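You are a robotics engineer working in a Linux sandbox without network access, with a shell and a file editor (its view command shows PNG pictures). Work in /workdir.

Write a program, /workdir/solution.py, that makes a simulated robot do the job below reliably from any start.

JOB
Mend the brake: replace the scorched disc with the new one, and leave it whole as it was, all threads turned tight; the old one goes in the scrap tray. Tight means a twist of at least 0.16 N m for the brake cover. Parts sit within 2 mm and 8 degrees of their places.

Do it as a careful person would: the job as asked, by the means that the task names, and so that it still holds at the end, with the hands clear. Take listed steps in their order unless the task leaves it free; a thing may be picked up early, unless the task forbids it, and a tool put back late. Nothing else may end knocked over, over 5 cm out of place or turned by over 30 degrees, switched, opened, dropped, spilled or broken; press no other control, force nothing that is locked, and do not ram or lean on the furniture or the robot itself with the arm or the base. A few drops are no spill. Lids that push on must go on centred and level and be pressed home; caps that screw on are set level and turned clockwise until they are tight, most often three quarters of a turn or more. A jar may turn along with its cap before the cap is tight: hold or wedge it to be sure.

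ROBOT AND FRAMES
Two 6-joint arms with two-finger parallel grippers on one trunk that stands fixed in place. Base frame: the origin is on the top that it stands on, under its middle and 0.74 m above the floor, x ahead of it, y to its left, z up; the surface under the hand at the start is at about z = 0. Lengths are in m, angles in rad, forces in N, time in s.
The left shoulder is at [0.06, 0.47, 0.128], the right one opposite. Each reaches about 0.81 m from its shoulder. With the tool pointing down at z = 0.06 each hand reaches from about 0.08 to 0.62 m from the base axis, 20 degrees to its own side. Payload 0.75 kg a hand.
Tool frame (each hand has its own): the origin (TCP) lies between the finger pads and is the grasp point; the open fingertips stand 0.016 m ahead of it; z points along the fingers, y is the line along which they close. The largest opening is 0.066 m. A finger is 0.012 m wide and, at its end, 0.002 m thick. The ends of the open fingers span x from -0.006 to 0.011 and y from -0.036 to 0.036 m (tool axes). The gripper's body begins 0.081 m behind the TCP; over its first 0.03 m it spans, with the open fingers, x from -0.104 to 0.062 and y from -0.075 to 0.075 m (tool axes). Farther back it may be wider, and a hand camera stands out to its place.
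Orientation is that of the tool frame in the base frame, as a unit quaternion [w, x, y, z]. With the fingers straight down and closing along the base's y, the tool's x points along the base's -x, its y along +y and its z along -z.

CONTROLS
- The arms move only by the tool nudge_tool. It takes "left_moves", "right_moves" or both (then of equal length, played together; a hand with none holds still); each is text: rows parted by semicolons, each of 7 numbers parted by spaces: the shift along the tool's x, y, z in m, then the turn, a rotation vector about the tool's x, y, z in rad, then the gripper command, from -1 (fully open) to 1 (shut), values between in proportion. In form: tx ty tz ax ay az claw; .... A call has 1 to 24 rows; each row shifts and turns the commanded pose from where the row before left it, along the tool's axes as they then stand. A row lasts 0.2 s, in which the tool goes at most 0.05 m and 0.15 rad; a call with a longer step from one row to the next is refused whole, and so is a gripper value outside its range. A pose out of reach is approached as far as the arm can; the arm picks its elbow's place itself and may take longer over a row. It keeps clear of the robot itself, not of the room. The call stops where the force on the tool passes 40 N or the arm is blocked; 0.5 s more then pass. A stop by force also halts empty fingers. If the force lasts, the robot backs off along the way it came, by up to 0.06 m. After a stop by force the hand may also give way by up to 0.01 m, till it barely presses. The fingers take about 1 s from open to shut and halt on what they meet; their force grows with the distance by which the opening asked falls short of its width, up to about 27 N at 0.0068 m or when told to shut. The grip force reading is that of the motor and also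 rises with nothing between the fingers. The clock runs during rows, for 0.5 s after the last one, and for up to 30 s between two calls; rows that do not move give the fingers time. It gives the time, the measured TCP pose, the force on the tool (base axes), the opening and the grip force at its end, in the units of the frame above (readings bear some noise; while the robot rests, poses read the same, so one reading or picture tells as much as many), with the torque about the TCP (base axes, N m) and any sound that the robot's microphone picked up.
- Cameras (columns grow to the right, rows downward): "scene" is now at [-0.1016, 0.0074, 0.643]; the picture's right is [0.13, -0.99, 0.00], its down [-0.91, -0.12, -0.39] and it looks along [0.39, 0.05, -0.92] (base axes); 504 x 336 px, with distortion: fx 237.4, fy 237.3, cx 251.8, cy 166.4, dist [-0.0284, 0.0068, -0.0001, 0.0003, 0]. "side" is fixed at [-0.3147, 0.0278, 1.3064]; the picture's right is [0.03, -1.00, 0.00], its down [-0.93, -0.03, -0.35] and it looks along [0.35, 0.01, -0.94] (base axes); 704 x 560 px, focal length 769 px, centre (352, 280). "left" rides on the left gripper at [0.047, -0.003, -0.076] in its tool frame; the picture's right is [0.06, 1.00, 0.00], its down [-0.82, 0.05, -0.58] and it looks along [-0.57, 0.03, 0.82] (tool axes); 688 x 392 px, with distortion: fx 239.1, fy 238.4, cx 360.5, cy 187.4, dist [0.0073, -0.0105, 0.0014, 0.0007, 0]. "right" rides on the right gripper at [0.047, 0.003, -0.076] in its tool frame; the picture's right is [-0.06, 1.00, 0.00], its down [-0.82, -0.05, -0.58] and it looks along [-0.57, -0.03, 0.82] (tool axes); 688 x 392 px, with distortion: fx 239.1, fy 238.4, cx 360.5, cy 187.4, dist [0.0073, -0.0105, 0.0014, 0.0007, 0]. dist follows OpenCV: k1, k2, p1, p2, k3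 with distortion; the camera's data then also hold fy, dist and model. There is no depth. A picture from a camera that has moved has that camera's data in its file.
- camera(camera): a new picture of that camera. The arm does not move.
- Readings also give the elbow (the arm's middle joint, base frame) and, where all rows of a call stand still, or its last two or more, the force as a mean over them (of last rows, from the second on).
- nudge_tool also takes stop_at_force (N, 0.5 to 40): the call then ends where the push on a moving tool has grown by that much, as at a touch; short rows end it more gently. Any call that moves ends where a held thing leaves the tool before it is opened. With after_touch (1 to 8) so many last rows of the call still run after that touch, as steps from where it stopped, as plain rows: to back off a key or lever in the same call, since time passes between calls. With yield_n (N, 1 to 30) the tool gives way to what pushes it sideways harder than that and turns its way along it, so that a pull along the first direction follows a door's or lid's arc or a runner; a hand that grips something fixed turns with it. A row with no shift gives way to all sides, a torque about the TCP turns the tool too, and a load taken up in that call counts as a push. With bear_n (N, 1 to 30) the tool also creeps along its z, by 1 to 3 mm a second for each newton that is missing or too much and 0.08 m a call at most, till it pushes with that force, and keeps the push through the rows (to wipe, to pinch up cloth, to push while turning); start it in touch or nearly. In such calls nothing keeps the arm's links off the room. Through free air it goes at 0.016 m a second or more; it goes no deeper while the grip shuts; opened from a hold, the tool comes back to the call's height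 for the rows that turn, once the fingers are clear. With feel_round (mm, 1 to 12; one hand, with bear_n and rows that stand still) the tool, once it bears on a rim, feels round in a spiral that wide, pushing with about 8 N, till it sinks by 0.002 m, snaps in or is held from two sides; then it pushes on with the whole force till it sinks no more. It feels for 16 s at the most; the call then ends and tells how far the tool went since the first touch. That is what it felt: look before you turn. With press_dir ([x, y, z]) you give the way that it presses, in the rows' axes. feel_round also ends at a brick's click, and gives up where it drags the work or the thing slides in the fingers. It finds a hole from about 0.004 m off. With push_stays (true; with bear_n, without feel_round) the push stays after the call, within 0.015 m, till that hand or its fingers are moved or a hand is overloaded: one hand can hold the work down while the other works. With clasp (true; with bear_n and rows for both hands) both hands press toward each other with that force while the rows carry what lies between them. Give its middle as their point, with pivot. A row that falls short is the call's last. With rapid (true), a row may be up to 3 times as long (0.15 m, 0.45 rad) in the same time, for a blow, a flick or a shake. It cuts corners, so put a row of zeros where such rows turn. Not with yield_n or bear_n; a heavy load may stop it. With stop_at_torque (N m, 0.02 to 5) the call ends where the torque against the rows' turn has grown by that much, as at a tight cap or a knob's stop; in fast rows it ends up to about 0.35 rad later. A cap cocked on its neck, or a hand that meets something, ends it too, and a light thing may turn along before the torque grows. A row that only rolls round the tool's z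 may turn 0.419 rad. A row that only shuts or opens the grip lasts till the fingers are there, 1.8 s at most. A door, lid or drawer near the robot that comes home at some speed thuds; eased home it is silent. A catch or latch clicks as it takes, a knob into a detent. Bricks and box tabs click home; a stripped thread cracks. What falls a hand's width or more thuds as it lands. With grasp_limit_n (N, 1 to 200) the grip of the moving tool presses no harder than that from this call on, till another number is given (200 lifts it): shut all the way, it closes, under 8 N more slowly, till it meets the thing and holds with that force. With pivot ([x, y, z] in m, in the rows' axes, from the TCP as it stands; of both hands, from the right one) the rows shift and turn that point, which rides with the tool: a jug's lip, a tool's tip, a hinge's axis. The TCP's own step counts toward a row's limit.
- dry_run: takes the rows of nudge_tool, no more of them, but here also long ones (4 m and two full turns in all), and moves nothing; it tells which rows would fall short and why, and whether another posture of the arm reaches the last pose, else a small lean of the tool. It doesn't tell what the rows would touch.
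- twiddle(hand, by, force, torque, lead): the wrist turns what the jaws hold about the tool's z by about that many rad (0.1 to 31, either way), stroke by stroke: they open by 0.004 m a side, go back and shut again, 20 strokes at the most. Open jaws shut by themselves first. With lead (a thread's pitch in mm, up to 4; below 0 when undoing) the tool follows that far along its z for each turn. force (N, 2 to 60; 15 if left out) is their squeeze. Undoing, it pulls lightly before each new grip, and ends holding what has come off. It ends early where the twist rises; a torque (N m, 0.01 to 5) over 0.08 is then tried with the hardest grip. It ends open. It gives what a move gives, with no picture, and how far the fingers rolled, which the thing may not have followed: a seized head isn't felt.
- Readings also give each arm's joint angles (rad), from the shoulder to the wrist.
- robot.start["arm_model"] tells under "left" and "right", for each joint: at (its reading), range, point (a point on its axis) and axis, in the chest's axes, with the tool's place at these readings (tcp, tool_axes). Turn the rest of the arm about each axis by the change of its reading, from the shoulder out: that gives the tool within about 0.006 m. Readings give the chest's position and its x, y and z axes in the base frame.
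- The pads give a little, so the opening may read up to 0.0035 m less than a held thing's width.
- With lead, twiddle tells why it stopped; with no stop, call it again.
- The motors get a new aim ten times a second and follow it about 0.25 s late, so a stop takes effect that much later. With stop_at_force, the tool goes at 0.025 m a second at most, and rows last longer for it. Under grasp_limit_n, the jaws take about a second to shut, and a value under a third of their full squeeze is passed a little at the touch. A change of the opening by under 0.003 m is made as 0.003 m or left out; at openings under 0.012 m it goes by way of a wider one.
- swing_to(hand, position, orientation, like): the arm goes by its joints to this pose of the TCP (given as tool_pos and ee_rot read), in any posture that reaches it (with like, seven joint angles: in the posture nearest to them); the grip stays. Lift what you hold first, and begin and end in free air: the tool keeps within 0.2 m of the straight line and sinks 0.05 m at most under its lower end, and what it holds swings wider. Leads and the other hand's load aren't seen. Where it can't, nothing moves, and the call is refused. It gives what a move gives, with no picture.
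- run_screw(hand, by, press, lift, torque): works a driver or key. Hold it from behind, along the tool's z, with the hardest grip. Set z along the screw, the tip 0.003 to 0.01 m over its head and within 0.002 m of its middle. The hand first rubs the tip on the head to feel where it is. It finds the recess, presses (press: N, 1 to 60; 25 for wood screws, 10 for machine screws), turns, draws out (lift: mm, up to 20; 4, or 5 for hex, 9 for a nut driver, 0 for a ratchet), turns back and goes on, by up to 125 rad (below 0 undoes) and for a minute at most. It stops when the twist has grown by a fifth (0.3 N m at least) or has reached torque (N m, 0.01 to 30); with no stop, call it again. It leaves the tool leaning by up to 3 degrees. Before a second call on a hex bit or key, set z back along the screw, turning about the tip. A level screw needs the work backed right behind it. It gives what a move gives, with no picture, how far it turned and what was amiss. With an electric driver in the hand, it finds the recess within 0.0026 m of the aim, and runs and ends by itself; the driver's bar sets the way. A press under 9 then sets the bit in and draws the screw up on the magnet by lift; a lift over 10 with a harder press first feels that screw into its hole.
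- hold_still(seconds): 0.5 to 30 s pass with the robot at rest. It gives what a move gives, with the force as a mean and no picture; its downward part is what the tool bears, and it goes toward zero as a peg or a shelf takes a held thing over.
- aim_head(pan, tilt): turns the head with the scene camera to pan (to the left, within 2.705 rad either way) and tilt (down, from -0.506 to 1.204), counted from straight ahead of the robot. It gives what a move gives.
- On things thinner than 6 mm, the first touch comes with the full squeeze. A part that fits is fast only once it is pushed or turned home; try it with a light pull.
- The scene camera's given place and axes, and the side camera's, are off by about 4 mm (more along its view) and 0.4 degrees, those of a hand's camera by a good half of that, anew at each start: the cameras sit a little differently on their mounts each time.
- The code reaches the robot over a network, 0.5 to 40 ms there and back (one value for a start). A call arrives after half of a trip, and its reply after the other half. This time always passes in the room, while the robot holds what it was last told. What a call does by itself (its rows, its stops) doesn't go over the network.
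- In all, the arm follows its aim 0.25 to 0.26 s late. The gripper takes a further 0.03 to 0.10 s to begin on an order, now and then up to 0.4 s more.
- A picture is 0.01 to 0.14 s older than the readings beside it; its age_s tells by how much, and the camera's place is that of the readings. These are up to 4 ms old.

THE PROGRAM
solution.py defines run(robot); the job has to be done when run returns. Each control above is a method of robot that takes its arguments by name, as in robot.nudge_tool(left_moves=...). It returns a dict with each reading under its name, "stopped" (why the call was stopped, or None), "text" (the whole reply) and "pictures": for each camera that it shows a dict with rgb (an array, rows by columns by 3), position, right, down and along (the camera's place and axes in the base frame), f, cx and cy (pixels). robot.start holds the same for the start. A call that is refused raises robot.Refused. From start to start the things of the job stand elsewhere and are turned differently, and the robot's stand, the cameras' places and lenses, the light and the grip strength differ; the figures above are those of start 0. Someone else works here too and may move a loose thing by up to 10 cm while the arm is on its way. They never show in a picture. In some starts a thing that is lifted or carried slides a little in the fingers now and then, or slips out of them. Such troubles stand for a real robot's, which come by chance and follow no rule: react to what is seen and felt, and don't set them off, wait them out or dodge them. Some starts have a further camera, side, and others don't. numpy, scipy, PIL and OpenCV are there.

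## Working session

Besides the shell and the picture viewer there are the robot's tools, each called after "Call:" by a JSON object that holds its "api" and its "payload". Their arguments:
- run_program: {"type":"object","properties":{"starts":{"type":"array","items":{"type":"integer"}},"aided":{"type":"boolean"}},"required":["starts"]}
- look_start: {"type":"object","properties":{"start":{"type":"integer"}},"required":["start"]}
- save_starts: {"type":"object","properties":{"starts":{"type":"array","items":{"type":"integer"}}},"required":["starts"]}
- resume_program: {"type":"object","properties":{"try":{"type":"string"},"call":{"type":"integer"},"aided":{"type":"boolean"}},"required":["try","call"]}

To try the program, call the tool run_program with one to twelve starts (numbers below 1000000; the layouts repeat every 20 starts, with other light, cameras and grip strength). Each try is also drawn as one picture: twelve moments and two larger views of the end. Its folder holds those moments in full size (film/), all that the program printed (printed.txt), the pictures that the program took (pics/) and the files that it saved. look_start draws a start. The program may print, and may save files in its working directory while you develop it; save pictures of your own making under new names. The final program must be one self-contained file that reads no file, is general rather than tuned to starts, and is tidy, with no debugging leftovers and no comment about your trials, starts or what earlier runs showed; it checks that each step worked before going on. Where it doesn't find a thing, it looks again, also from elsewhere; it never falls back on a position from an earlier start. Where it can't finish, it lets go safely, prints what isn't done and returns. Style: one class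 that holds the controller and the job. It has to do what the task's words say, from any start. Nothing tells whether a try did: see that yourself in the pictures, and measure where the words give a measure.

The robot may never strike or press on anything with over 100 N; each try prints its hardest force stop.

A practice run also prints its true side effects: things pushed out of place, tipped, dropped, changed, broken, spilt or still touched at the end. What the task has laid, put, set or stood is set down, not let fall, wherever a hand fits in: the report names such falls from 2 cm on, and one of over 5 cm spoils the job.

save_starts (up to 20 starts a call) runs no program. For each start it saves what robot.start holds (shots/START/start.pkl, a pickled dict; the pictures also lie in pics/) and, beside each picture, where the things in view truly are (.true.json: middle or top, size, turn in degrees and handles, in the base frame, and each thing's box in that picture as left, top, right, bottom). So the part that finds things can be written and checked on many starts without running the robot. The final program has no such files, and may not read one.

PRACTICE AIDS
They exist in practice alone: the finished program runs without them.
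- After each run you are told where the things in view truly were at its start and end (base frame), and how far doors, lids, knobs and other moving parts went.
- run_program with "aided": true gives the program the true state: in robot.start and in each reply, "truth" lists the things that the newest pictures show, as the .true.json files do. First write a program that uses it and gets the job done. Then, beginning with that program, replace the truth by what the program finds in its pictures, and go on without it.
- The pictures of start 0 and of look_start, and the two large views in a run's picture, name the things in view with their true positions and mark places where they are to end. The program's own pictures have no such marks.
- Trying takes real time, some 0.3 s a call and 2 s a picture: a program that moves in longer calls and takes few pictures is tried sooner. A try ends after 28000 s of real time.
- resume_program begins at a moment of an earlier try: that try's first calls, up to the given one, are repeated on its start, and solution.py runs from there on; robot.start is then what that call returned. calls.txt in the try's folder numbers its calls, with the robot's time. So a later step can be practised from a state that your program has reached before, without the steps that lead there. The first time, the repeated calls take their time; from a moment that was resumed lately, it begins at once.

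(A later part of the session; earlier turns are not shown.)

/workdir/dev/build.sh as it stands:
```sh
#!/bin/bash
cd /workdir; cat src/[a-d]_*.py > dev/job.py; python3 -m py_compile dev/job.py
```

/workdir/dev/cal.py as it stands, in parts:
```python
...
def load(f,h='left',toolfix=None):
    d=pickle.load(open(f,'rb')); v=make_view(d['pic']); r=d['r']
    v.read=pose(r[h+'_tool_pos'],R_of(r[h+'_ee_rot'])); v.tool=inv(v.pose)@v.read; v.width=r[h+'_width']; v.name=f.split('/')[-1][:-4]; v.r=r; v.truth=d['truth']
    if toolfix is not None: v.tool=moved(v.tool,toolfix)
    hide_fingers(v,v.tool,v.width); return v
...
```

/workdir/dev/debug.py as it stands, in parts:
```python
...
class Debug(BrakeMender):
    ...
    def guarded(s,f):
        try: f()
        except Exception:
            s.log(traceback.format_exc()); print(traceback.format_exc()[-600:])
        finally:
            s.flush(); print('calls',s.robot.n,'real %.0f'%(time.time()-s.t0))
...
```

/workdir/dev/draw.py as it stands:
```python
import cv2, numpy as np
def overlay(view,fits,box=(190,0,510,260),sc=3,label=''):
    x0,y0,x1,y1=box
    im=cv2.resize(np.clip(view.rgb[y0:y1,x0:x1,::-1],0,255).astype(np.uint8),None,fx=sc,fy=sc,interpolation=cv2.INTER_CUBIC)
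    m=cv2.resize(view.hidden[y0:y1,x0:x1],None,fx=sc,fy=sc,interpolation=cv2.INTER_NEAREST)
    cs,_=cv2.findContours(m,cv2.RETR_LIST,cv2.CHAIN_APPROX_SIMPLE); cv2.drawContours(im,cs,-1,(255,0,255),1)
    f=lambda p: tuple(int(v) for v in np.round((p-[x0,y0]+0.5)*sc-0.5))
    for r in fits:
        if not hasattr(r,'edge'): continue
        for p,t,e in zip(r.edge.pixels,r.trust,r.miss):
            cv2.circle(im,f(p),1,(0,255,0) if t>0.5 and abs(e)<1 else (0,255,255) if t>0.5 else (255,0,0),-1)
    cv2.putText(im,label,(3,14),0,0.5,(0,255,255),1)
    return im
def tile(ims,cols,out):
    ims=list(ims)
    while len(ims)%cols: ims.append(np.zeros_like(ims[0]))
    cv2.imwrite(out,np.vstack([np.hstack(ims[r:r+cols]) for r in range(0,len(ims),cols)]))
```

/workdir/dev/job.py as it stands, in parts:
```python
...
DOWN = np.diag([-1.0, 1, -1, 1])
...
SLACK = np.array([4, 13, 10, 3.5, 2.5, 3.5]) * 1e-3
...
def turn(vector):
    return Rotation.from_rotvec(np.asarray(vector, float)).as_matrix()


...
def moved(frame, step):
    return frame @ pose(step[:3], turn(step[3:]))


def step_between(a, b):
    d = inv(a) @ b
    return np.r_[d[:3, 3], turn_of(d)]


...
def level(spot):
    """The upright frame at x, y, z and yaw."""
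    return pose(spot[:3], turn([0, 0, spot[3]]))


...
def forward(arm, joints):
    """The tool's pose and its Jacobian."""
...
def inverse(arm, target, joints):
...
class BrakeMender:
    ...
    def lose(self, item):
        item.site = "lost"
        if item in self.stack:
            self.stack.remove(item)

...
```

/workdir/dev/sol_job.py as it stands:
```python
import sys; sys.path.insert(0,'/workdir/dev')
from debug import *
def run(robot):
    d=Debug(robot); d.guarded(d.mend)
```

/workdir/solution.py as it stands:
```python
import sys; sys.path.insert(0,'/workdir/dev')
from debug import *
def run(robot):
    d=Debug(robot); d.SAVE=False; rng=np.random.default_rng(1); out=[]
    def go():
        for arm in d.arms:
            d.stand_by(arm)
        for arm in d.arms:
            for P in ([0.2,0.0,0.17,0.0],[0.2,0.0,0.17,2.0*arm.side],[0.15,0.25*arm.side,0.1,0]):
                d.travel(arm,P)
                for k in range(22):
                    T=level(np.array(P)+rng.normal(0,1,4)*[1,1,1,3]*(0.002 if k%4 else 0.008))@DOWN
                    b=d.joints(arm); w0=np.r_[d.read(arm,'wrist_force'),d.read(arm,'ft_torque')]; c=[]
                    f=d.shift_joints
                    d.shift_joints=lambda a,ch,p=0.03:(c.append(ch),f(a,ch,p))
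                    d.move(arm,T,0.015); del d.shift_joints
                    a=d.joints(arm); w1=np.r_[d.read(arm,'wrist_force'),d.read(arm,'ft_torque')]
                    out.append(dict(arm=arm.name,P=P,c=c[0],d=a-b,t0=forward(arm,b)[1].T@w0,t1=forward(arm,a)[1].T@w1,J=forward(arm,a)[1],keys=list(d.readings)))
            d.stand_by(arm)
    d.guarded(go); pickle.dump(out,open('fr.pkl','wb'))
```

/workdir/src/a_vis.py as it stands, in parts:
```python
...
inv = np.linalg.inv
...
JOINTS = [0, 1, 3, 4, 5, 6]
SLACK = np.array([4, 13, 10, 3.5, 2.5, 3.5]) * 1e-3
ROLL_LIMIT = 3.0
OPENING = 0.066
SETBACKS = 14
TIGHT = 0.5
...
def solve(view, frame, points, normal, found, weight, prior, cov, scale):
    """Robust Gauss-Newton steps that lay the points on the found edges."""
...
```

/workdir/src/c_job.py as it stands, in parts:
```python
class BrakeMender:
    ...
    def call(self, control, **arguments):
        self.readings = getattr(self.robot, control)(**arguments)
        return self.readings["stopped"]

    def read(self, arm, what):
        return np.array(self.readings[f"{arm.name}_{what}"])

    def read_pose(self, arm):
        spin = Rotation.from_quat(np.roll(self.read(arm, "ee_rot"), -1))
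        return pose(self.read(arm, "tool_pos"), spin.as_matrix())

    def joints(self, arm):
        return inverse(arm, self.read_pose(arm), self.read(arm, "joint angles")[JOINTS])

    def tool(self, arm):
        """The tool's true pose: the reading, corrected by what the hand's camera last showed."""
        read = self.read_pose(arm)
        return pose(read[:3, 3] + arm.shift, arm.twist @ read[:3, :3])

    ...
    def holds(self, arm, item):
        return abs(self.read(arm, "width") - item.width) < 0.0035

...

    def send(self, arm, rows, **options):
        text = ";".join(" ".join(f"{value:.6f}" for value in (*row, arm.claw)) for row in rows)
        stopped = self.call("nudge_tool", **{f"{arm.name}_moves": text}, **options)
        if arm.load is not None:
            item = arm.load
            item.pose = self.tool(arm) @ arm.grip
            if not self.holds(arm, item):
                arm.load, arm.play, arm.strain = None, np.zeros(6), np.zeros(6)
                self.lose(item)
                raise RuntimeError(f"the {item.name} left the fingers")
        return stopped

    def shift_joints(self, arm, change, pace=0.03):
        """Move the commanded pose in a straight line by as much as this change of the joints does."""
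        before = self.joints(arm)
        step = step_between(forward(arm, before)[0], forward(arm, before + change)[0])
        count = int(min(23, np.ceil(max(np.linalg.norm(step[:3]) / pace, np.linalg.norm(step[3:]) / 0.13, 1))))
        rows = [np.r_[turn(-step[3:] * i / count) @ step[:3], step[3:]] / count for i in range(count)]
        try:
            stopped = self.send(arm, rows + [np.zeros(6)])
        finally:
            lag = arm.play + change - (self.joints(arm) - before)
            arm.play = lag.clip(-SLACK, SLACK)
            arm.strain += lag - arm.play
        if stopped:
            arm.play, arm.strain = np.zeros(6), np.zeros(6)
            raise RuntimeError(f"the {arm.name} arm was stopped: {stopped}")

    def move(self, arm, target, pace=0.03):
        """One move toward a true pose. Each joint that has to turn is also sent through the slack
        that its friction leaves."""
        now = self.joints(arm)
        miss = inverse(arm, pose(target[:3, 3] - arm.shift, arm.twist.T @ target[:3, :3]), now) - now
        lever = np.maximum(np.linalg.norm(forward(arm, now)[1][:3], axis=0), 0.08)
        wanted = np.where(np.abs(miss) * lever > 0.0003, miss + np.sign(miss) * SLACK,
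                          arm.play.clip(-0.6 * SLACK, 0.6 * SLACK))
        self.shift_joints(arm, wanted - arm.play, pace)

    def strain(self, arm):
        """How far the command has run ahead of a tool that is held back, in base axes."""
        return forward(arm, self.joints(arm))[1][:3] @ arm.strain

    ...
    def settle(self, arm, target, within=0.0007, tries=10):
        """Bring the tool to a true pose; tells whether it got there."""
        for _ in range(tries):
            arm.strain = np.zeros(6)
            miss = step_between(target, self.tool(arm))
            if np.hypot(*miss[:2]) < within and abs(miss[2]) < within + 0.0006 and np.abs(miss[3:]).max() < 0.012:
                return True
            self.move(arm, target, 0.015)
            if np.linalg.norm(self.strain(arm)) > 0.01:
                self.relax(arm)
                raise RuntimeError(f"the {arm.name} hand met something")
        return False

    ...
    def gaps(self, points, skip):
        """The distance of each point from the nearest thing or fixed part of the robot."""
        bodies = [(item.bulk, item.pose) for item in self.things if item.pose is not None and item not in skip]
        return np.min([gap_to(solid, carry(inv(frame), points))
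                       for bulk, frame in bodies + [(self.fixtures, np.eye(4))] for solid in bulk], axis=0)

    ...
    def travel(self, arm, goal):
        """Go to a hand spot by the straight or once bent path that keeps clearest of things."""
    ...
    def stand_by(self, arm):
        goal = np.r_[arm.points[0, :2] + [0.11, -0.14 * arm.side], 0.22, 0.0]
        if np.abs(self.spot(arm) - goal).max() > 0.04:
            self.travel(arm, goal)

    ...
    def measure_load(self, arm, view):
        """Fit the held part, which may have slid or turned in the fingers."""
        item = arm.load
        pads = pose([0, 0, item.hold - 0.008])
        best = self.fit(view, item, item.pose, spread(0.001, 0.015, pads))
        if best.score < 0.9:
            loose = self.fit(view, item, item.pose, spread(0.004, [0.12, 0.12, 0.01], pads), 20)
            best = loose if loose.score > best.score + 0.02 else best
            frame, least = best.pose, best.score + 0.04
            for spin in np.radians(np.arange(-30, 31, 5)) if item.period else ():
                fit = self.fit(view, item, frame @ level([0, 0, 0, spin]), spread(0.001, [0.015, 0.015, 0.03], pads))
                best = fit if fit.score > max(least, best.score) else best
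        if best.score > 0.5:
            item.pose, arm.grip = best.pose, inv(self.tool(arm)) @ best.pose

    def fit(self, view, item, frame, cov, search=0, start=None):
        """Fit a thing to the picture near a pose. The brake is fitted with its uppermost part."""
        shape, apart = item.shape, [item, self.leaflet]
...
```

```bash
cd /workdir; cp dev/sol_job.py solution.py; cat > dev/st_fr.py <<'E'
import numpy as np,glob,pickle,cv2
np.set_printoptions(precision=2,suppress=True,linewidth=200)
ims=[]
for f in sorted(glob.glob('/workdir/runs/017_*/fr.pkl')):
    D=pickle.load(open(f,'rb'))
    for a in('left','right'):
        E=[e for e in D if e['arm']==a]
        lag=np.array([e['c']-e['d'] for e in E]); dt=np.array([e['t1']-e['t0'] for e in E]); t1=np.array([e['t1'] for e in E]); d=np.array([e['d'] for e in E])
        K=(lag*dt).sum(0)/(lag*lag).sum(0); res=(dt-K*lag).std(0)
        pos=[np.median(t1[d[:,j]>0.002,j]) for j in range(6)]; neg=[np.median(t1[d[:,j]<-0.002,j]) for j in range(6)]
        print(f.split('/')[-2],a[0],'K',K.round(0),'res mrad',1000*res/np.abs(K),'tau+',np.array(pos),'tau-',np.array(neg))
    row=[]
    for j in range(6):
        im=np.full((240,240,3),255,np.uint8); sc=100/np.abs(t1[:,j]).max()
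        for k,(x,y) in enumerate(zip(d[:,j],t1[:,j])): cv2.circle(im,(int(120+np.clip(x*4000,-115,115)),int(120-y*sc)),2,[(255,0,0),(0,160,0),(0,0,255)][k//22],-1)
        cv2.line(im,(120,0),(120,240),(0,0,0)); cv2.line(im,(0,120),(240,120),(0,0,0)); cv2.putText(im,'%.2f'%(100/sc),(2,14),0,0.5,(0,0,0)); row.append(im)
    ims.append(np.hstack(row))
cv2.imwrite('/workdir/v/a.png',np.vstack(ims[:4])); print(D[0]['keys'])
E
python3 dev/st_fr.py
```

```text
017_start1 l K [ -3.   9. -58.   1.  -2.  -0.] res mrad [ 103.64   95.21   38.76  154.16  875.45 2679.32] tau+ [-0.11  0.53 -1.63 -0.06  0.18 -0.05] tau- [ 0.11 -0.28  1.73  0.07 -0.52  0.05]
017_start1 r K [ -3.  23. -49.  -0.  22.  -0.] res mrad [ 115.82   29.52   50.14  384.51   84.04 8290.43] tau+ [-0.03  0.46 -1.99  0.05  0.14 -0.06] tau- [ 0.12 -0.19  1.77 -0.02 -1.02  0.05]
017_start10 l K [ -5.   9. -68.  -0.  11.  -0.] res mrad [  70.58  112.62   31.4   501.55  157.54 3553.8 ] tau+ [-0.15  0.38 -1.52 -0.    0.02 -0.05] tau- [ 0.17 -0.23  1.74  0.1  -0.22  0.06]
017_start10 r K [ -4.  15. -49.  -0.  17.   0.] res mrad [   96.71    54.34    46.06   483.24   100.33 12714.57] tau+ [-0.15  0.47 -1.53  0.04  0.5  -0.05] tau- [ 0.26 -0.17  1.65 -0.01 -0.95  0.05]
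017_start13 l K [ -3.   9. -60.   0.  13.  -0.] res mrad [  105.04    71.22    32.47   944.12   121.63 17502.38] tau+ [-0.15  0.28 -1.55  0.04  0.12 -0.07] tau- [ 0.14 -0.04  1.19 -0.01 -0.81  0.07]
017_start13 r K [ -1.  20. -56.  -1.  22.  -0.] res mrad [ 325.83   41.98   43.51  130.16   87.22 8038.83] tau+ [-0.06  0.42 -1.72  0.03  0.63 -0.06] tau- [ 0.14 -0.3   1.77  0.03 -0.73  0.05]
017_start16 l K [ -4.   3. -50.  -0.  15.  -0.] res mrad [  82.67  238.68   38.29  390.81  102.83 7898.08] tau+ [-0.15  0.33 -1.32  0.03  0.49 -0.07] tau- [ 0.15 -0.11  1.3   0.02 -0.51  0.07]
017_start16 r K [ -5.  22. -51.   0.  22.   0.] res mrad [   57.51    31.62    46.92 11654.64    86.08 42958.71] tau+ [-0.13  0.5  -2.27  0.01  0.7  -0.05] tau- [ 0.12 -0.23  1.85 -0.1  -1.43  0.05]
017_start5 l K [ -3.   6. -43.  -1.  -0.  -0.] res mrad [  106.77   119.45    45.13   191.69 14346.62  3400.48] tau+ [-0.23  0.24 -1.44  0.03  0.18 -0.06] tau- [ 0.19 -0.19  1.34 -0.04 -0.22  0.05]
017_start5 r K [ -3.  13. -39.  -1.  21.  -0.] res mrad [ 120.99   52.17   53.74  344.11   77.32 2818.65] tau+ [-0.11  0.24 -1.78 -0.03  0.03 -0.06] tau- [ 0.14 -0.06  1.24  0.02 -0.69  0.04]
017_start7 l K [ -1.   8. -48.  -1.  16.  -0.] res mrad [ 290.83   87.67   41.01  278.77   94.25 2914.55] tau+ [-0.16  0.31 -1.31  0.04  0.38 -0.05] tau- [ 0.19  0.03  1.41 -0.01 -0.67  0.05]
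017_start7 r K [ -4.  21. -57.  -1.  16.  -0.] res mrad [  83.07   38.65   42.72  388.48  118.57 9280.24] tau+ [-0.19  0.57 -1.71  0.06  0.53 -0.05] tau- [ 0.16 -0.21  1.81  0.03 -1.31  0.06]
['stopped', 'text', 'time_s', 'left_tool_pos', 'left_ee_rot', 'left_wrist_force', 'left_ft_torque', 'left_width', 'left_finger_force', 'left_joint angles', 'left_elbow', 'right_tool_pos', 'right_ee_rot', 'right_wrist_force', 'right_ft_torque', 'right_width', 'right_finger_force', 'right_joint angles', 'right_elbow', "left joints allow a turn about the tool's z of", 'chest position', 'chest axes', 'head pan, tilt', 'pictures']
```

View /workdir/v/a.png

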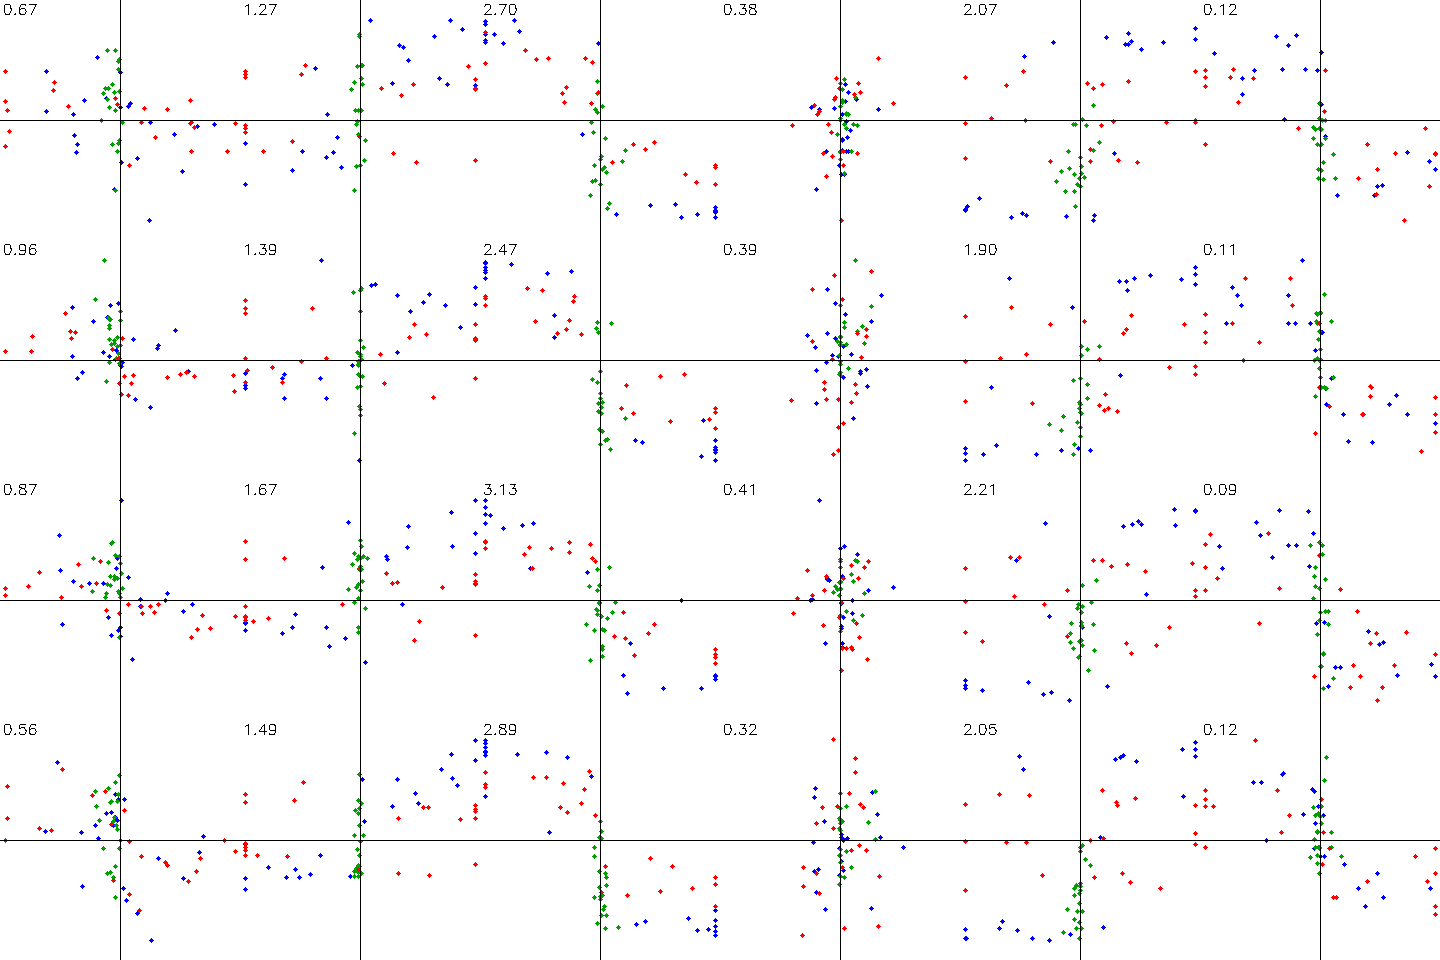

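```bash
cd /workdir; cat > dev/st_fr2.py <<'E'
import numpy as np,glob,pickle,cv2
np.set_printoptions(precision=2,suppress=True,linewidth=200)
for a in ('left','right'):
  for pi in (0,2):
    L=[];W=[];T=[]
    for f in sorted(glob.glob('/workdir/runs/017_*/fr.pkl')):
        E=[e for e in pickle.load(open(f,'rb')) if e['arm']==a][22*pi:22*pi+22]
        w=np.array([np.linalg.solve(e['J'].T,e['t1']) for e in E]); J=E[5]['J']
        lag=np.array([e['c']-e['d'] for e in E])[1:]
        L.append(lag); W.append(np.diff(w,axis=0))
    L=np.vstack(L)*1000;W=np.vstack(W)
    A=np.linalg.lstsq(L,W,rcond=None)[0]
    print(a,pi,'w std',W.std(0),'res',(W-L@A).std(0)); 
    B=np.linalg.lstsq(W,L,rcond=None)[0]; print('  lag std',L.std(0),'res',(L-W@B).std(0))
    print('  A^T (N per mrad)\n',A.T); print('  Jv^T A\n',(J[:3].T@A.T[:3])*1000); print(J)
E
python3 dev/st_fr2.py | head -70
```

```text
left 0 w std [ 3.44 11.68  3.29  0.09  0.07  0.08] res [0.91 2.42 1.02 0.08 0.07 0.04]
  lag std [ 6.47 20.26 12.66  3.15  5.58  7.71] res [5.02 5.28 6.12 3.08 5.26 4.48]
  A^T (N per mrad)
 [[ 0.06 -0.1   0.18 -0.04  0.25  0.01]
 [ 0.02  0.32 -0.59  0.07 -0.77  0.02]
 [ 0.02  0.02  0.31 -0.02  0.3  -0.02]
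 [-0.    0.    0.   -0.    0.   -0.  ]
 [-0.    0.    0.   -0.    0.   -0.  ]
 [-0.   -0.    0.   -0.    0.   -0.01]]
  Jv^T A
 [[ -31.11    1.18    0.07    7.05   -7.24   -6.93]
 [  -9.99  -24.69 -122.18    6.54 -111.38    8.  ]
 [  -6.39   59.69 -211.06   21.81 -246.37    8.94]
 [ -12.63    0.45    0.18    2.85   -2.77   -2.82]
 [  -0.27   67.61 -123.52   16.12 -161.41    3.68]
 [   0.      0.06   -0.11    0.01   -0.14    0.  ]]
[[-0.47  0.01 -0.06 -0.19 -0.06 -0.  ]
 [-0.14 -0.04  0.18 -0.06  0.19  0.  ]
 [-0.   -0.49 -0.3   0.   -0.   -0.  ]
 [ 0.    0.96  0.96 -0.29  0.96  0.  ]
 [ 0.    0.29  0.29  0.96  0.29  0.  ]
 [-1.    0.    0.   -0.02 -0.    1.  ]]
left 2 w std [2.55 5.29 2.51 0.09 0.06 0.09] res [0.91 1.25 0.88 0.07 0.06 0.05]
  lag std [ 7.9  12.65 13.16  3.35  3.89  9.58] res [5.11 3.55 4.07 3.09 3.54 5.14]
  A^T (N per mrad)
 [[ 0.1  -0.08  0.1   0.06  0.07  0.02]
 [ 0.05  0.21 -0.26  0.09 -0.22  0.04]
 [ 0.02  0.17  0.23  0.03  0.08 -0.04]
 [ 0.    0.    0.    0.   -0.   -0.  ]
 [ 0.    0.    0.   -0.   -0.   -0.  ]
 [-0.    0.   -0.   -0.01 -0.   -0.01]]
  Jv^T A
 [[ -25.85   -0.86    1.3   -22.19    5.35   -7.84]
 [  -5.4   -34.71  -61.44   -6.48  -24.15    9.22]
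 [  -3.58   26.86 -155.45   10.76  -95.28   19.69]
 [ -19.64   -0.54    0.45  -16.8     3.73   -5.89]
 [   1.76   44.18  -56.81   12.11  -45.07    6.12]
 [   0.01    0.04   -0.05    0.01   -0.04    0.01]]
[[-0.22 -0.01 -0.13 -0.17 -0.08 -0.  ]
 [-0.09  0.03  0.31 -0.07  0.18  0.  ]
 [-0.   -0.24 -0.27 -0.    0.    0.  ]
 [ 0.    0.92  0.92 -0.34  0.92 -0.  ]
 [ 0.    0.38  0.38  0.83  0.38 -0.  ]
 [-1.    0.   -0.    0.44  0.    1.  ]]
right 0 w std [ 4.18 14.26  3.83  0.1   0.06  0.09] res [1.14 2.53 1.23 0.08 0.06 0.04]
  lag std [ 7.13 22.93 16.97  3.31  6.09  7.13] res [5.52 5.29 6.46 2.86 5.25 4.05]
  A^T (N per mrad)
 [[ 0.03 -0.11  0.15 -0.02  0.22 -0.01]
 [-0.07 -0.4   0.45 -0.13  0.71 -0.1 ]
 [-0.02 -0.01  0.25 -0.02  0.25 -0.04]
 [ 0.    0.   -0.   -0.   -0.    0.  ]
 [ 0.   -0.   -0.   -0.01 -0.   -0.  ]
 [ 0.   -0.   -0.    0.01 -0.    0.01]]
  Jv^T A
 [[ -25.17   -6.54   -8.04   -8.87   -6.8    -6.52]
 [   4.91  -10.   -102.78    3.01  -91.78   17.01]
 [  16.29   86.64 -167.71   29.72 -220.15   31.49]
 [ -10.18   -2.46   -3.74   -3.53   -3.35   -2.56]
 [  11.97   83.53  -94.52   25.11 -147.79   19.01]
 [   0.01    0.06   -0.07    0.02   -0.11    0.01]]
[[-0.47  0.01 -0.06 -0.19 -0.06 -0.  ]
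 [ 0.14  0.04 -0.19  0.06 -0.19 -0.  ]
 [ 0.   -0.49 -0.3  -0.    0.    0.  ]
 [ 0.   -0.96 -0.96  0.28 -0.96  0.  ]
 [ 0.    0.28  0.28  0.96  0.28 -0.01]
 [ 1.    0.    0.    0.01 -0.   -1.  ]]
right 2 w std [2.13 5.78 2.79 0.09 0.07 0.08] res [0.87 1.36 0.76 0.07 0.06 0.05]
  lag std [ 8.99 11.76 14.69  3.3   4.05  8.92] res [5.42 3.46 3.26 3.13 3.46 6.21]
  A^T (N per mrad)
 [[ 0.09 -0.09  0.09  0.09  0.06  0.02]
```

```bash
cd /workdir; cat > dev/st_joint2.py <<'E'
import numpy as np,glob,sys,cv2
np.set_printoptions(precision=1,suppress=True,linewidth=200)
X=[]
for f in sorted(glob.glob('/workdir/runs/%s_*/joints.txt'%sys.argv[1])):
    R=[l.split() for l in open(f)]
    for a in 'lr':
        prev=None
        for r in R:
            if r[1]!=a: continue
            v=np.array(r[3:],float).reshape(3,6)
            if prev is not None and int(r[0])-prev[0]<=2 and r[2]=='settle' and prev[2]=='settle': X.append(np.vstack([v,prev[1][2:]]))
            prev=(int(r[0]),v,r[2])
X=np.array(X); ims=[]
for j in range(6):
    im=np.full((400,500,3),255,np.uint8); sc=6
    for g in range(-40,41,10):
        cv2.line(im,(250+g*sc,0),(250+g*sc,400),(200,200,200) if g else (0,0,0)); cv2.line(im,(0,200+g*sc),(500,200+g*sc),(200,200,200) if g else (0,0,0))
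    cv2.line(im,(50,400),(450,0),(200,200,200))
    for p,c,d,pd in X[:,:,j]:
        cv2.circle(im,(int(250+(p+c)*sc),int(200-d*sc)),1,(0,0,255) if p*(p+c)<0 else (255,0,0),-1)
    ims.append(im)
cv2.imwrite('/workdir/v/a.png',np.vstack([np.hstack(ims[:3]),np.hstack(ims[3:])])); print(len(X))
E
python3 dev/st_joint2.py 016
```

```text
959
```

View /workdir/v/a.png

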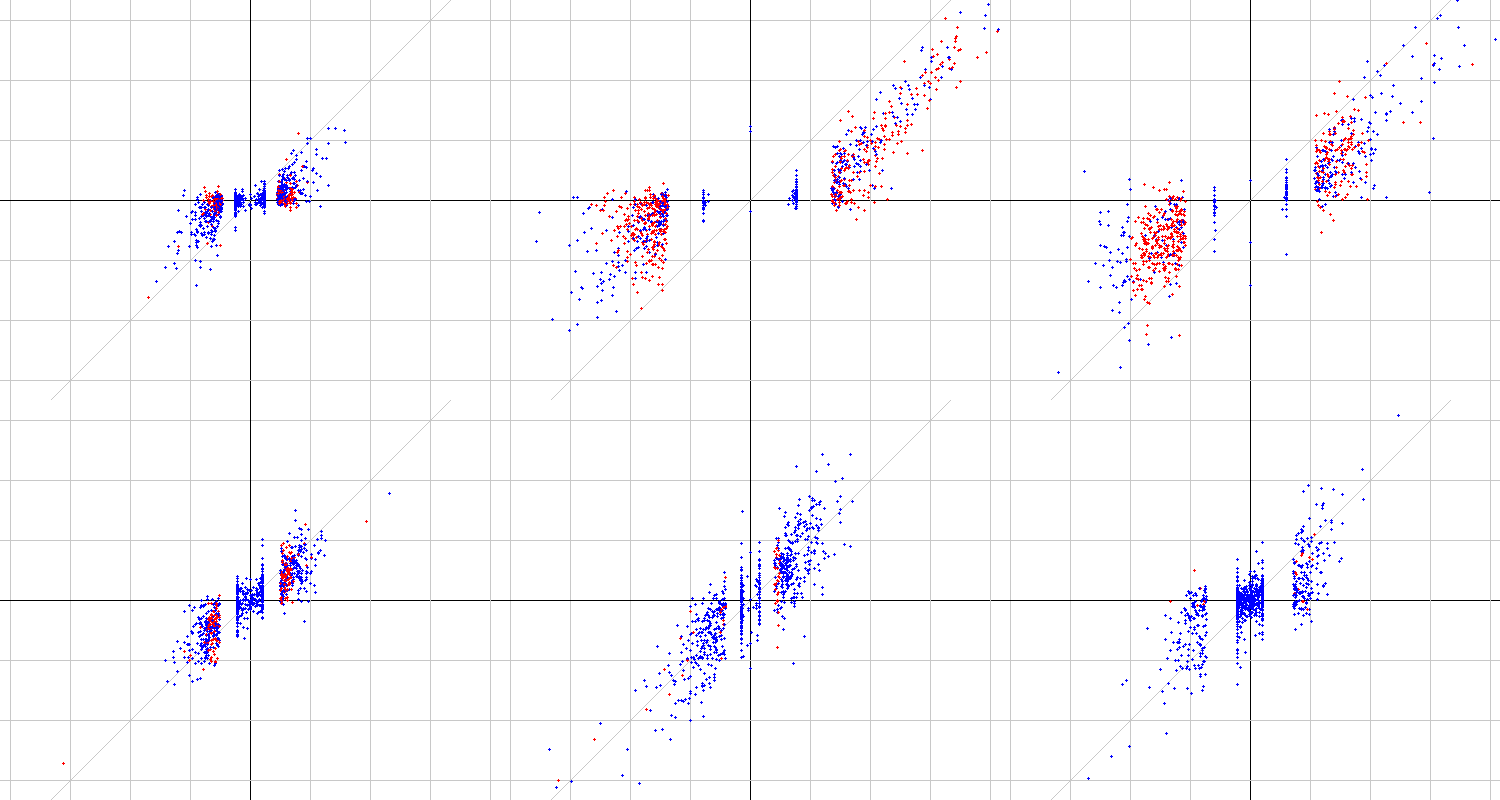

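```bash
cd /workdir; python3 - <<'E'
p='src/c_job.py'; s=open(p).read()
old=s[s.index('    def send(self'):s.index('    def move(self')]
new='''    def send(self, arm, rows, **options):
        """Play rows on one hand; returns why it was stopped, if it was."""
        text = ";".join(" ".join(f"{value:.6f}" for value in (*row, arm.claw)) for row in rows)
        stopped = self.call("nudge_tool", **{f"{arm.name}_moves": text}, **options)
        if stopped:
            arm.play, arm.strain = np.zeros(6), np.zeros(6)
        if arm.load is not None:
            item = arm.load
            item.pose = self.tool(arm) @ arm.grip
            if not self.holds(arm, item):
                arm.load = None
                self.lose(item)
                raise RuntimeError(f"the {item.name} left the fingers")
        return stopped

    def shift_joints(self, arm, change, pace=0.03):
        """Move the commanded pose in a straight line by as much as this change of the joints does,
        and keep count of how far each joint trails its command."""
        before = self.joints(arm)
        aim = before + arm.play
        step = step_between(forward(arm, aim)[0], forward(arm, aim + change)[0])
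        length = np.linalg.norm(step[:3])
        count = int(min(23, np.ceil(max(length / pace, np.linalg.norm(step[3:]) / 0.13, 1))))
        rows = [np.r_[turn(-step[3:] * i / count) @ step[:3], step[3:]] / count for i in range(count)]
        stopped = self.send(arm, rows + [np.zeros(6)])
        if stopped:
            raise RuntimeError(f"the {arm.name} arm was stopped: {stopped}")
        after = self.joints(arm)
        if length > 0.05:
            lag = (after - inverse(arm, moved(self.read_pose(arm), -np.sum(rows[-1:], 0)), after)).clip(-SLACK, SLACK)
        else:
            lag = aim + change - after
        arm.play = lag.clip(-SLACK, SLACK)
        arm.strain += lag - arm.play

'''.replace("-np.sum(rows[-1:], 0)","-rows[-1]")
s=s.replace(old,new)
s=s.replace('''            self.move(arm, target, 0.015)
            if np.linalg.norm(self.strain(arm)) > 0.01:
''','''            self.move(arm, target, 0.006)
            force = self.read(arm, "wrist_force")
            if np.linalg.norm(self.strain(arm)) > 0.004 and (force[2] > 13 or np.linalg.norm(force) > 22):
''')
open(p,'w').write(s)
E
dev/build.sh; cat > solution.py <<'E'
import sys; sys.path.insert(0,'/workdir/dev')
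from debug import *
import job
def run(robot):
    d=Debug(robot); d.SAVE=False; rng=np.random.default_rng(1); out=[]
    V=[[4,13,10,3.5,2.5,3.5],[3,10.5,6.5,1,0.5,1],[2.5,9,5,0.3,0.3,0.3],[3.5,12,8,1.5,1,1.5]]
    def go():
        for arm in d.arms:
            d.stand_by(arm)
        for arm in d.arms:
            P=np.array([0.2,0.0,0.17,0.0])
            d.travel(arm,P)
            for k in range(32):
                job.SLACK[:]=np.array(V[k%4])*1e-3
                T=level(P+rng.normal(0,1,4)*[1,1,1,3]*0.004)@DOWN; m=[]
                for i in range(4):
                    d.move(arm,T,0.006); m.append(step_between(T,d.tool(arm)))
                out.append(dict(arm=arm.name,v=k%4,m=np.array(m)))
            d.stand_by(arm)
    d.guarded(go); pickle.dump(out,open('fr.pkl','wb'))
E
```

```text
(no output)
```

Call:
{"api": "run_program", "payload": {"starts": [1,7,10,13,16,5,2,3], "aided": true}}

```text
start 1: the program ran to its end; ended at 295 s after 262 calls; force stops 0; side effects: none; picture: runs/018_start1/film.png
truly, at the start (base frame, m): disc middle [0.292, 0.144, 0.011], turned 61.0 degrees; brake cover middle [0.255, 0.02, 0.086], turned -90.0 degrees; brake tray top [0.158, -0.181, 0.004], turned -115.0 degrees; brake leaflet middle [0.518, 0.121, 0.133], turned -84.0 degrees; scrap tray middle [0.158, -0.181, 0.014], turned -115.0 degrees
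truly, at the end (base frame, m): disc middle [0.292, 0.144, 0.011], turned 61.0 degrees; brake cover middle [0.255, 0.02, 0.086], turned -90.0 degrees; brake tray top [0.158, -0.181, 0.004], turned -115.0 degrees; scrap tray middle [0.158, -0.181, 0.014], turned -115.0 degrees; brake leaflet middle [0.518, 0.121, 0.133], turned -84.0 degrees
calls 262 real 137

start 7: the program ran to its end; ended at 287 s after 262 calls; force stops 0; side effects: none; picture: runs/018_start7/film.png
truly, at the start (base frame, m): disc middle [0.098, 0.172, 0.011], turned -104.0 degrees; brake cover middle [0.205, 0.07, 0.086], turned -90.0 degrees; brake tray top [0.126, -0.131, 0.004], turned -59.0 degrees; brake leaflet middle [0.461, 0.024, 0.133], turned -87.0 degrees; scrap tray middle [0.126, -0.131, 0.014], turned -59.0 degrees
truly, at the end (base frame, m): disc middle [0.098, 0.172, 0.011], turned -104.0 degrees; brake cover middle [0.205, 0.07, 0.086], turned -90.0 degrees; brake tray top [0.126, -0.131, 0.004], turned -59.0 degrees; scrap tray middle [0.126, -0.131, 0.014], turned -59.0 degrees; brake leaflet middle [0.461, 0.024, 0.133], turned -87.0 degrees
calls 262 real 134

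start 10: the program ran to its end; ended at 293 s after 262 calls; force stops 0; side effects: none; picture: runs/018_start10/film.png
truly, at the start (base frame, m): disc middle [0.096, 0.128, 0.011], turned 81.0 degrees; brake cover middle [0.155, -0.03, 0.086], turned -90.0 degrees; brake tray top [0.037, -0.155, 0.004], turned -64.0 degrees; brake leaflet middle [0.418, -0.041, 0.133], turned -102.0 degrees; scrap tray middle [0.037, -0.155, 0.014], turned -64.0 degrees
truly, at the end (base frame, m): disc middle [0.096, 0.128, 0.011], turned 81.0 degrees; brake cover middle [0.155, -0.03, 0.086], turned -90.0 degrees; brake tray top [0.037, -0.155, 0.004], turned -64.0 degrees; scrap tray middle [0.037, -0.155, 0.014], turned -64.0 degrees; brake leaflet middle [0.418, -0.041, 0.133], turned -102.0 degrees
calls 262 real 139

start 13: the program ran to its end; ended at 293 s after 262 calls; force stops 0; side effects: none; picture: runs/018_start13/film.png
truly, at the start (base frame, m): disc middle [0.143, 0.278, 0.011], turned 13.0 degrees; brake cover middle [0.155, 0.07, 0.086], turned -90.0 degrees; brake tray top [0.142, -0.149, 0.004], turned -72.0 degrees; brake leaflet middle [0.334, -0.06, 0.133], turned -93.0 degrees
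truly, at the end (base frame, m): disc middle [0.143, 0.278, 0.011], turned 13.0 degrees; brake cover middle [0.155, 0.07, 0.086], turned -90.0 degrees; brake tray top [0.142, -0.149, 0.004], turned -72.0 degrees; scrap tray middle [0.142, -0.149, 0.014], turned -72.0 degrees; brake leaflet middle [0.334, -0.06, 0.133], turned -93.0 degrees
calls 262 real 138

start 16: the program ran to its end; ended at 293 s after 262 calls; force stops 0; side effects: none; picture: runs/018_start16/film.png
truly, at the start (base frame, m): disc middle [0.098, 0.108, 0.011], turned -1.0 degrees; brake cover middle [0.155, -0.03, 0.086], turned -90.0 degrees; brake tray top [0.116, -0.238, 0.004], turned -103.0 degrees; brake leaflet middle [0.357, 0.079, 0.133], turned -95.0 degrees; scrap tray middle [0.116, -0.238, 0.014], turned -103.0 degrees
truly, at the end (base frame, m): disc middle [0.098, 0.108, 0.011], turned -1.0 degrees; brake cover middle [0.155, -0.03, 0.086], turned -90.0 degrees; brake tray top [0.116, -0.238, 0.004], turned -103.0 degrees; scrap tray middle [0.116, -0.238, 0.014], turned -103.0 degrees; brake leaflet middle [0.357, 0.079, 0.133], turned -95.0 degrees
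calls 262 real 138

start 5: the program ran to its end; ended at 291 s after 262 calls; force stops 0; side effects: none; picture: runs/018_start5/film.png
truly, at the start (base frame, m): disc middle [0.155, 0.197, 0.011], turned -177.0 degrees; brake cover middle [0.155, -0.03, 0.086], turned -90.0 degrees; brake tray top [0.201, -0.293, 0.004], turned -89.0 degrees; brake leaflet middle [0.428, 0.029, 0.133], turned -103.0 degrees; scrap tray middle [0.201, -0.293, 0.014], turned -89.0 degrees
truly, at the end (base frame, m): disc middle [0.155, 0.197, 0.011], turned -177.0 degrees; brake cover middle [0.155, -0.03, 0.086], turned -90.0 degrees; brake tray top [0.201, -0.293, 0.004], turned -89.0 degrees; scrap tray middle [0.201, -0.293, 0.014], turned -89.0 degrees; brake leaflet middle [0.428, 0.029, 0.133], turned -103.0 degrees
calls 262 real 132

start 2: the program ran to its end; ended at 292 s after 262 calls; force stops 0; side effects: none; picture: runs/018_start2/film.png
truly, at the start (base frame, m): disc middle [0.146, 0.113, 0.011], turned -116.0 degrees; brake cover middle [0.255, 0.02, 0.086], turned -90.0 degrees; brake tray top [0.17, -0.147, 0.004], turned -91.0 degrees; brake leaflet middle [0.43, 0.125, 0.133], turned -83.0 degrees; scrap tray middle [0.17, -0.147, 0.014], turned -91.0 degrees
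truly, at the end (base frame, m): disc middle [0.146, 0.113, 0.011], turned -116.0 degrees; brake cover middle [0.255, 0.02, 0.086], turned -90.0 degrees; brake tray top [0.17, -0.147, 0.004], turned -91.0 degrees; scrap tray middle [0.17, -0.147, 0.014], turned -91.0 degrees; brake leaflet middle [0.43, 0.125, 0.133], turned -83.0 degrees
calls 262 real 133

start 3: the program ran to its end; ended at 296 s after 262 calls; force stops 0; side effects: none; picture: runs/018_start3/film.png
truly, at the start (base frame, m): disc middle [0.262, 0.269, 0.011], turned -150.0 degrees; brake cover middle [0.205, 0.07, 0.086], turned -90.0 degrees; brake tray top [0.162, -0.138, 0.004], turned -76.0 degrees; brake leaflet middle [0.468, 0.037, 0.133], turned -96.0 degrees; scrap tray middle [0.162, -0.138, 0.014], turned -76.0 degrees
truly, at the end (base frame, m): disc middle [0.262, 0.269, 0.011], turned -150.0 degrees; brake cover middle [0.205, 0.07, 0.086], turned -90.0 degrees; brake tray top [0.162, -0.138, 0.004], turned -76.0 degrees; scrap tray middle [0.162, -0.138, 0.014], turned -76.0 degrees; brake leaflet middle [0.468, 0.037, 0.133], turned -96.0 degrees
calls 262 real 134
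```

```bash
cd /workdir; cp dev/sol_job.py solution.py; cat > dev/st_fr3.py <<'E'
import numpy as np,glob,pickle,sys
np.set_printoptions(precision=2,suppress=True,linewidth=200)
D=sum([pickle.load(open(f,'rb')) for f in sorted(glob.glob('/workdir/runs/%s_*/fr.pkl'%sys.argv[1]))],[])
for v in range(4):
    M=np.array([e['m'] for e in D if e['v']==v]); xy=np.hypot(M[...,0],M[...,1])*1000; z=np.abs(M[...,2])*1000; a=np.abs(M[...,3:]).max(2)
    ok=(xy<0.7)&(z<1.3)&(a<0.012)
    print(v,len(M),'xy',np.sqrt((xy**2).mean(0)),'z',np.sqrt((z**2).mean(0)),'ang',np.degrees(a.mean(0)),'ok',np.maximum.accumulate(ok,1).mean(0))
E
python3 dev/st_fr3.py 018
```

```text
0 128 xy [1.59 1.04 1.03 1.13] z [1.31 1.35 1.34 1.27] ang [0.34 0.28 0.26 0.27] ok [0.14 0.36 0.55 0.65]
1 128 xy [1.49 1.05 1.19 1.13] z [1.39 1.09 1.13 1.11] ang [0.34 0.26 0.26 0.27] ok [0.14 0.44 0.57 0.68]
2 128 xy [1.99 1.2  1.17 1.25] z [1.63 1.02 0.94 1.14] ang [0.38 0.26 0.27 0.28] ok [0.09 0.34 0.5  0.55]
3 128 xy [1.9  1.17 1.09 1.03] z [1.26 1.19 1.2  1.12] ang [0.37 0.27 0.25 0.24] ok [0.09 0.34 0.49 0.68]
```

```bash
cd /workdir; python3 - <<'E'
p='src/a_vis.py'; s=open(p).read()
s=s.replace("[4, 13, 10, 3.5, 2.5, 3.5]","[3, 11, 7, 1.5, 1, 1.5]")
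open(p,'w').write(s)
p='src/c_job.py'; s=open(p).read()
s=s.replace('''        bodies = [(item.bulk, item.pose) for item in self.things if item.pose is not None and item not in skip]
''','''        bodies = [(item.bulk, item.pose) for item in self.things
                  if item.pose is not None and item.site != "lost" and item not in skip]
''')
s=s.replace('''            item.pose, arm.grip = best.pose, inv(self.tool(arm)) @ best.pose
''','''            item.pose, arm.grip = best.pose, inv(self.tool(arm)) @ best.pose
        else:
            self.send(arm, np.zeros((1, 6)))
''')
open(p,'w').write(s)
p='src/a_vis.py'; s=open(p).read()
s=s.replace("SETBACKS = 14","SETBACKS = 5")
open(p,'w').write(s)
E
dev/build.sh; cat solution.py
```

```text
import sys; sys.path.insert(0,'/workdir/dev')
from debug import *
def run(robot):
    d=Debug(robot); d.guarded(d.mend)
```

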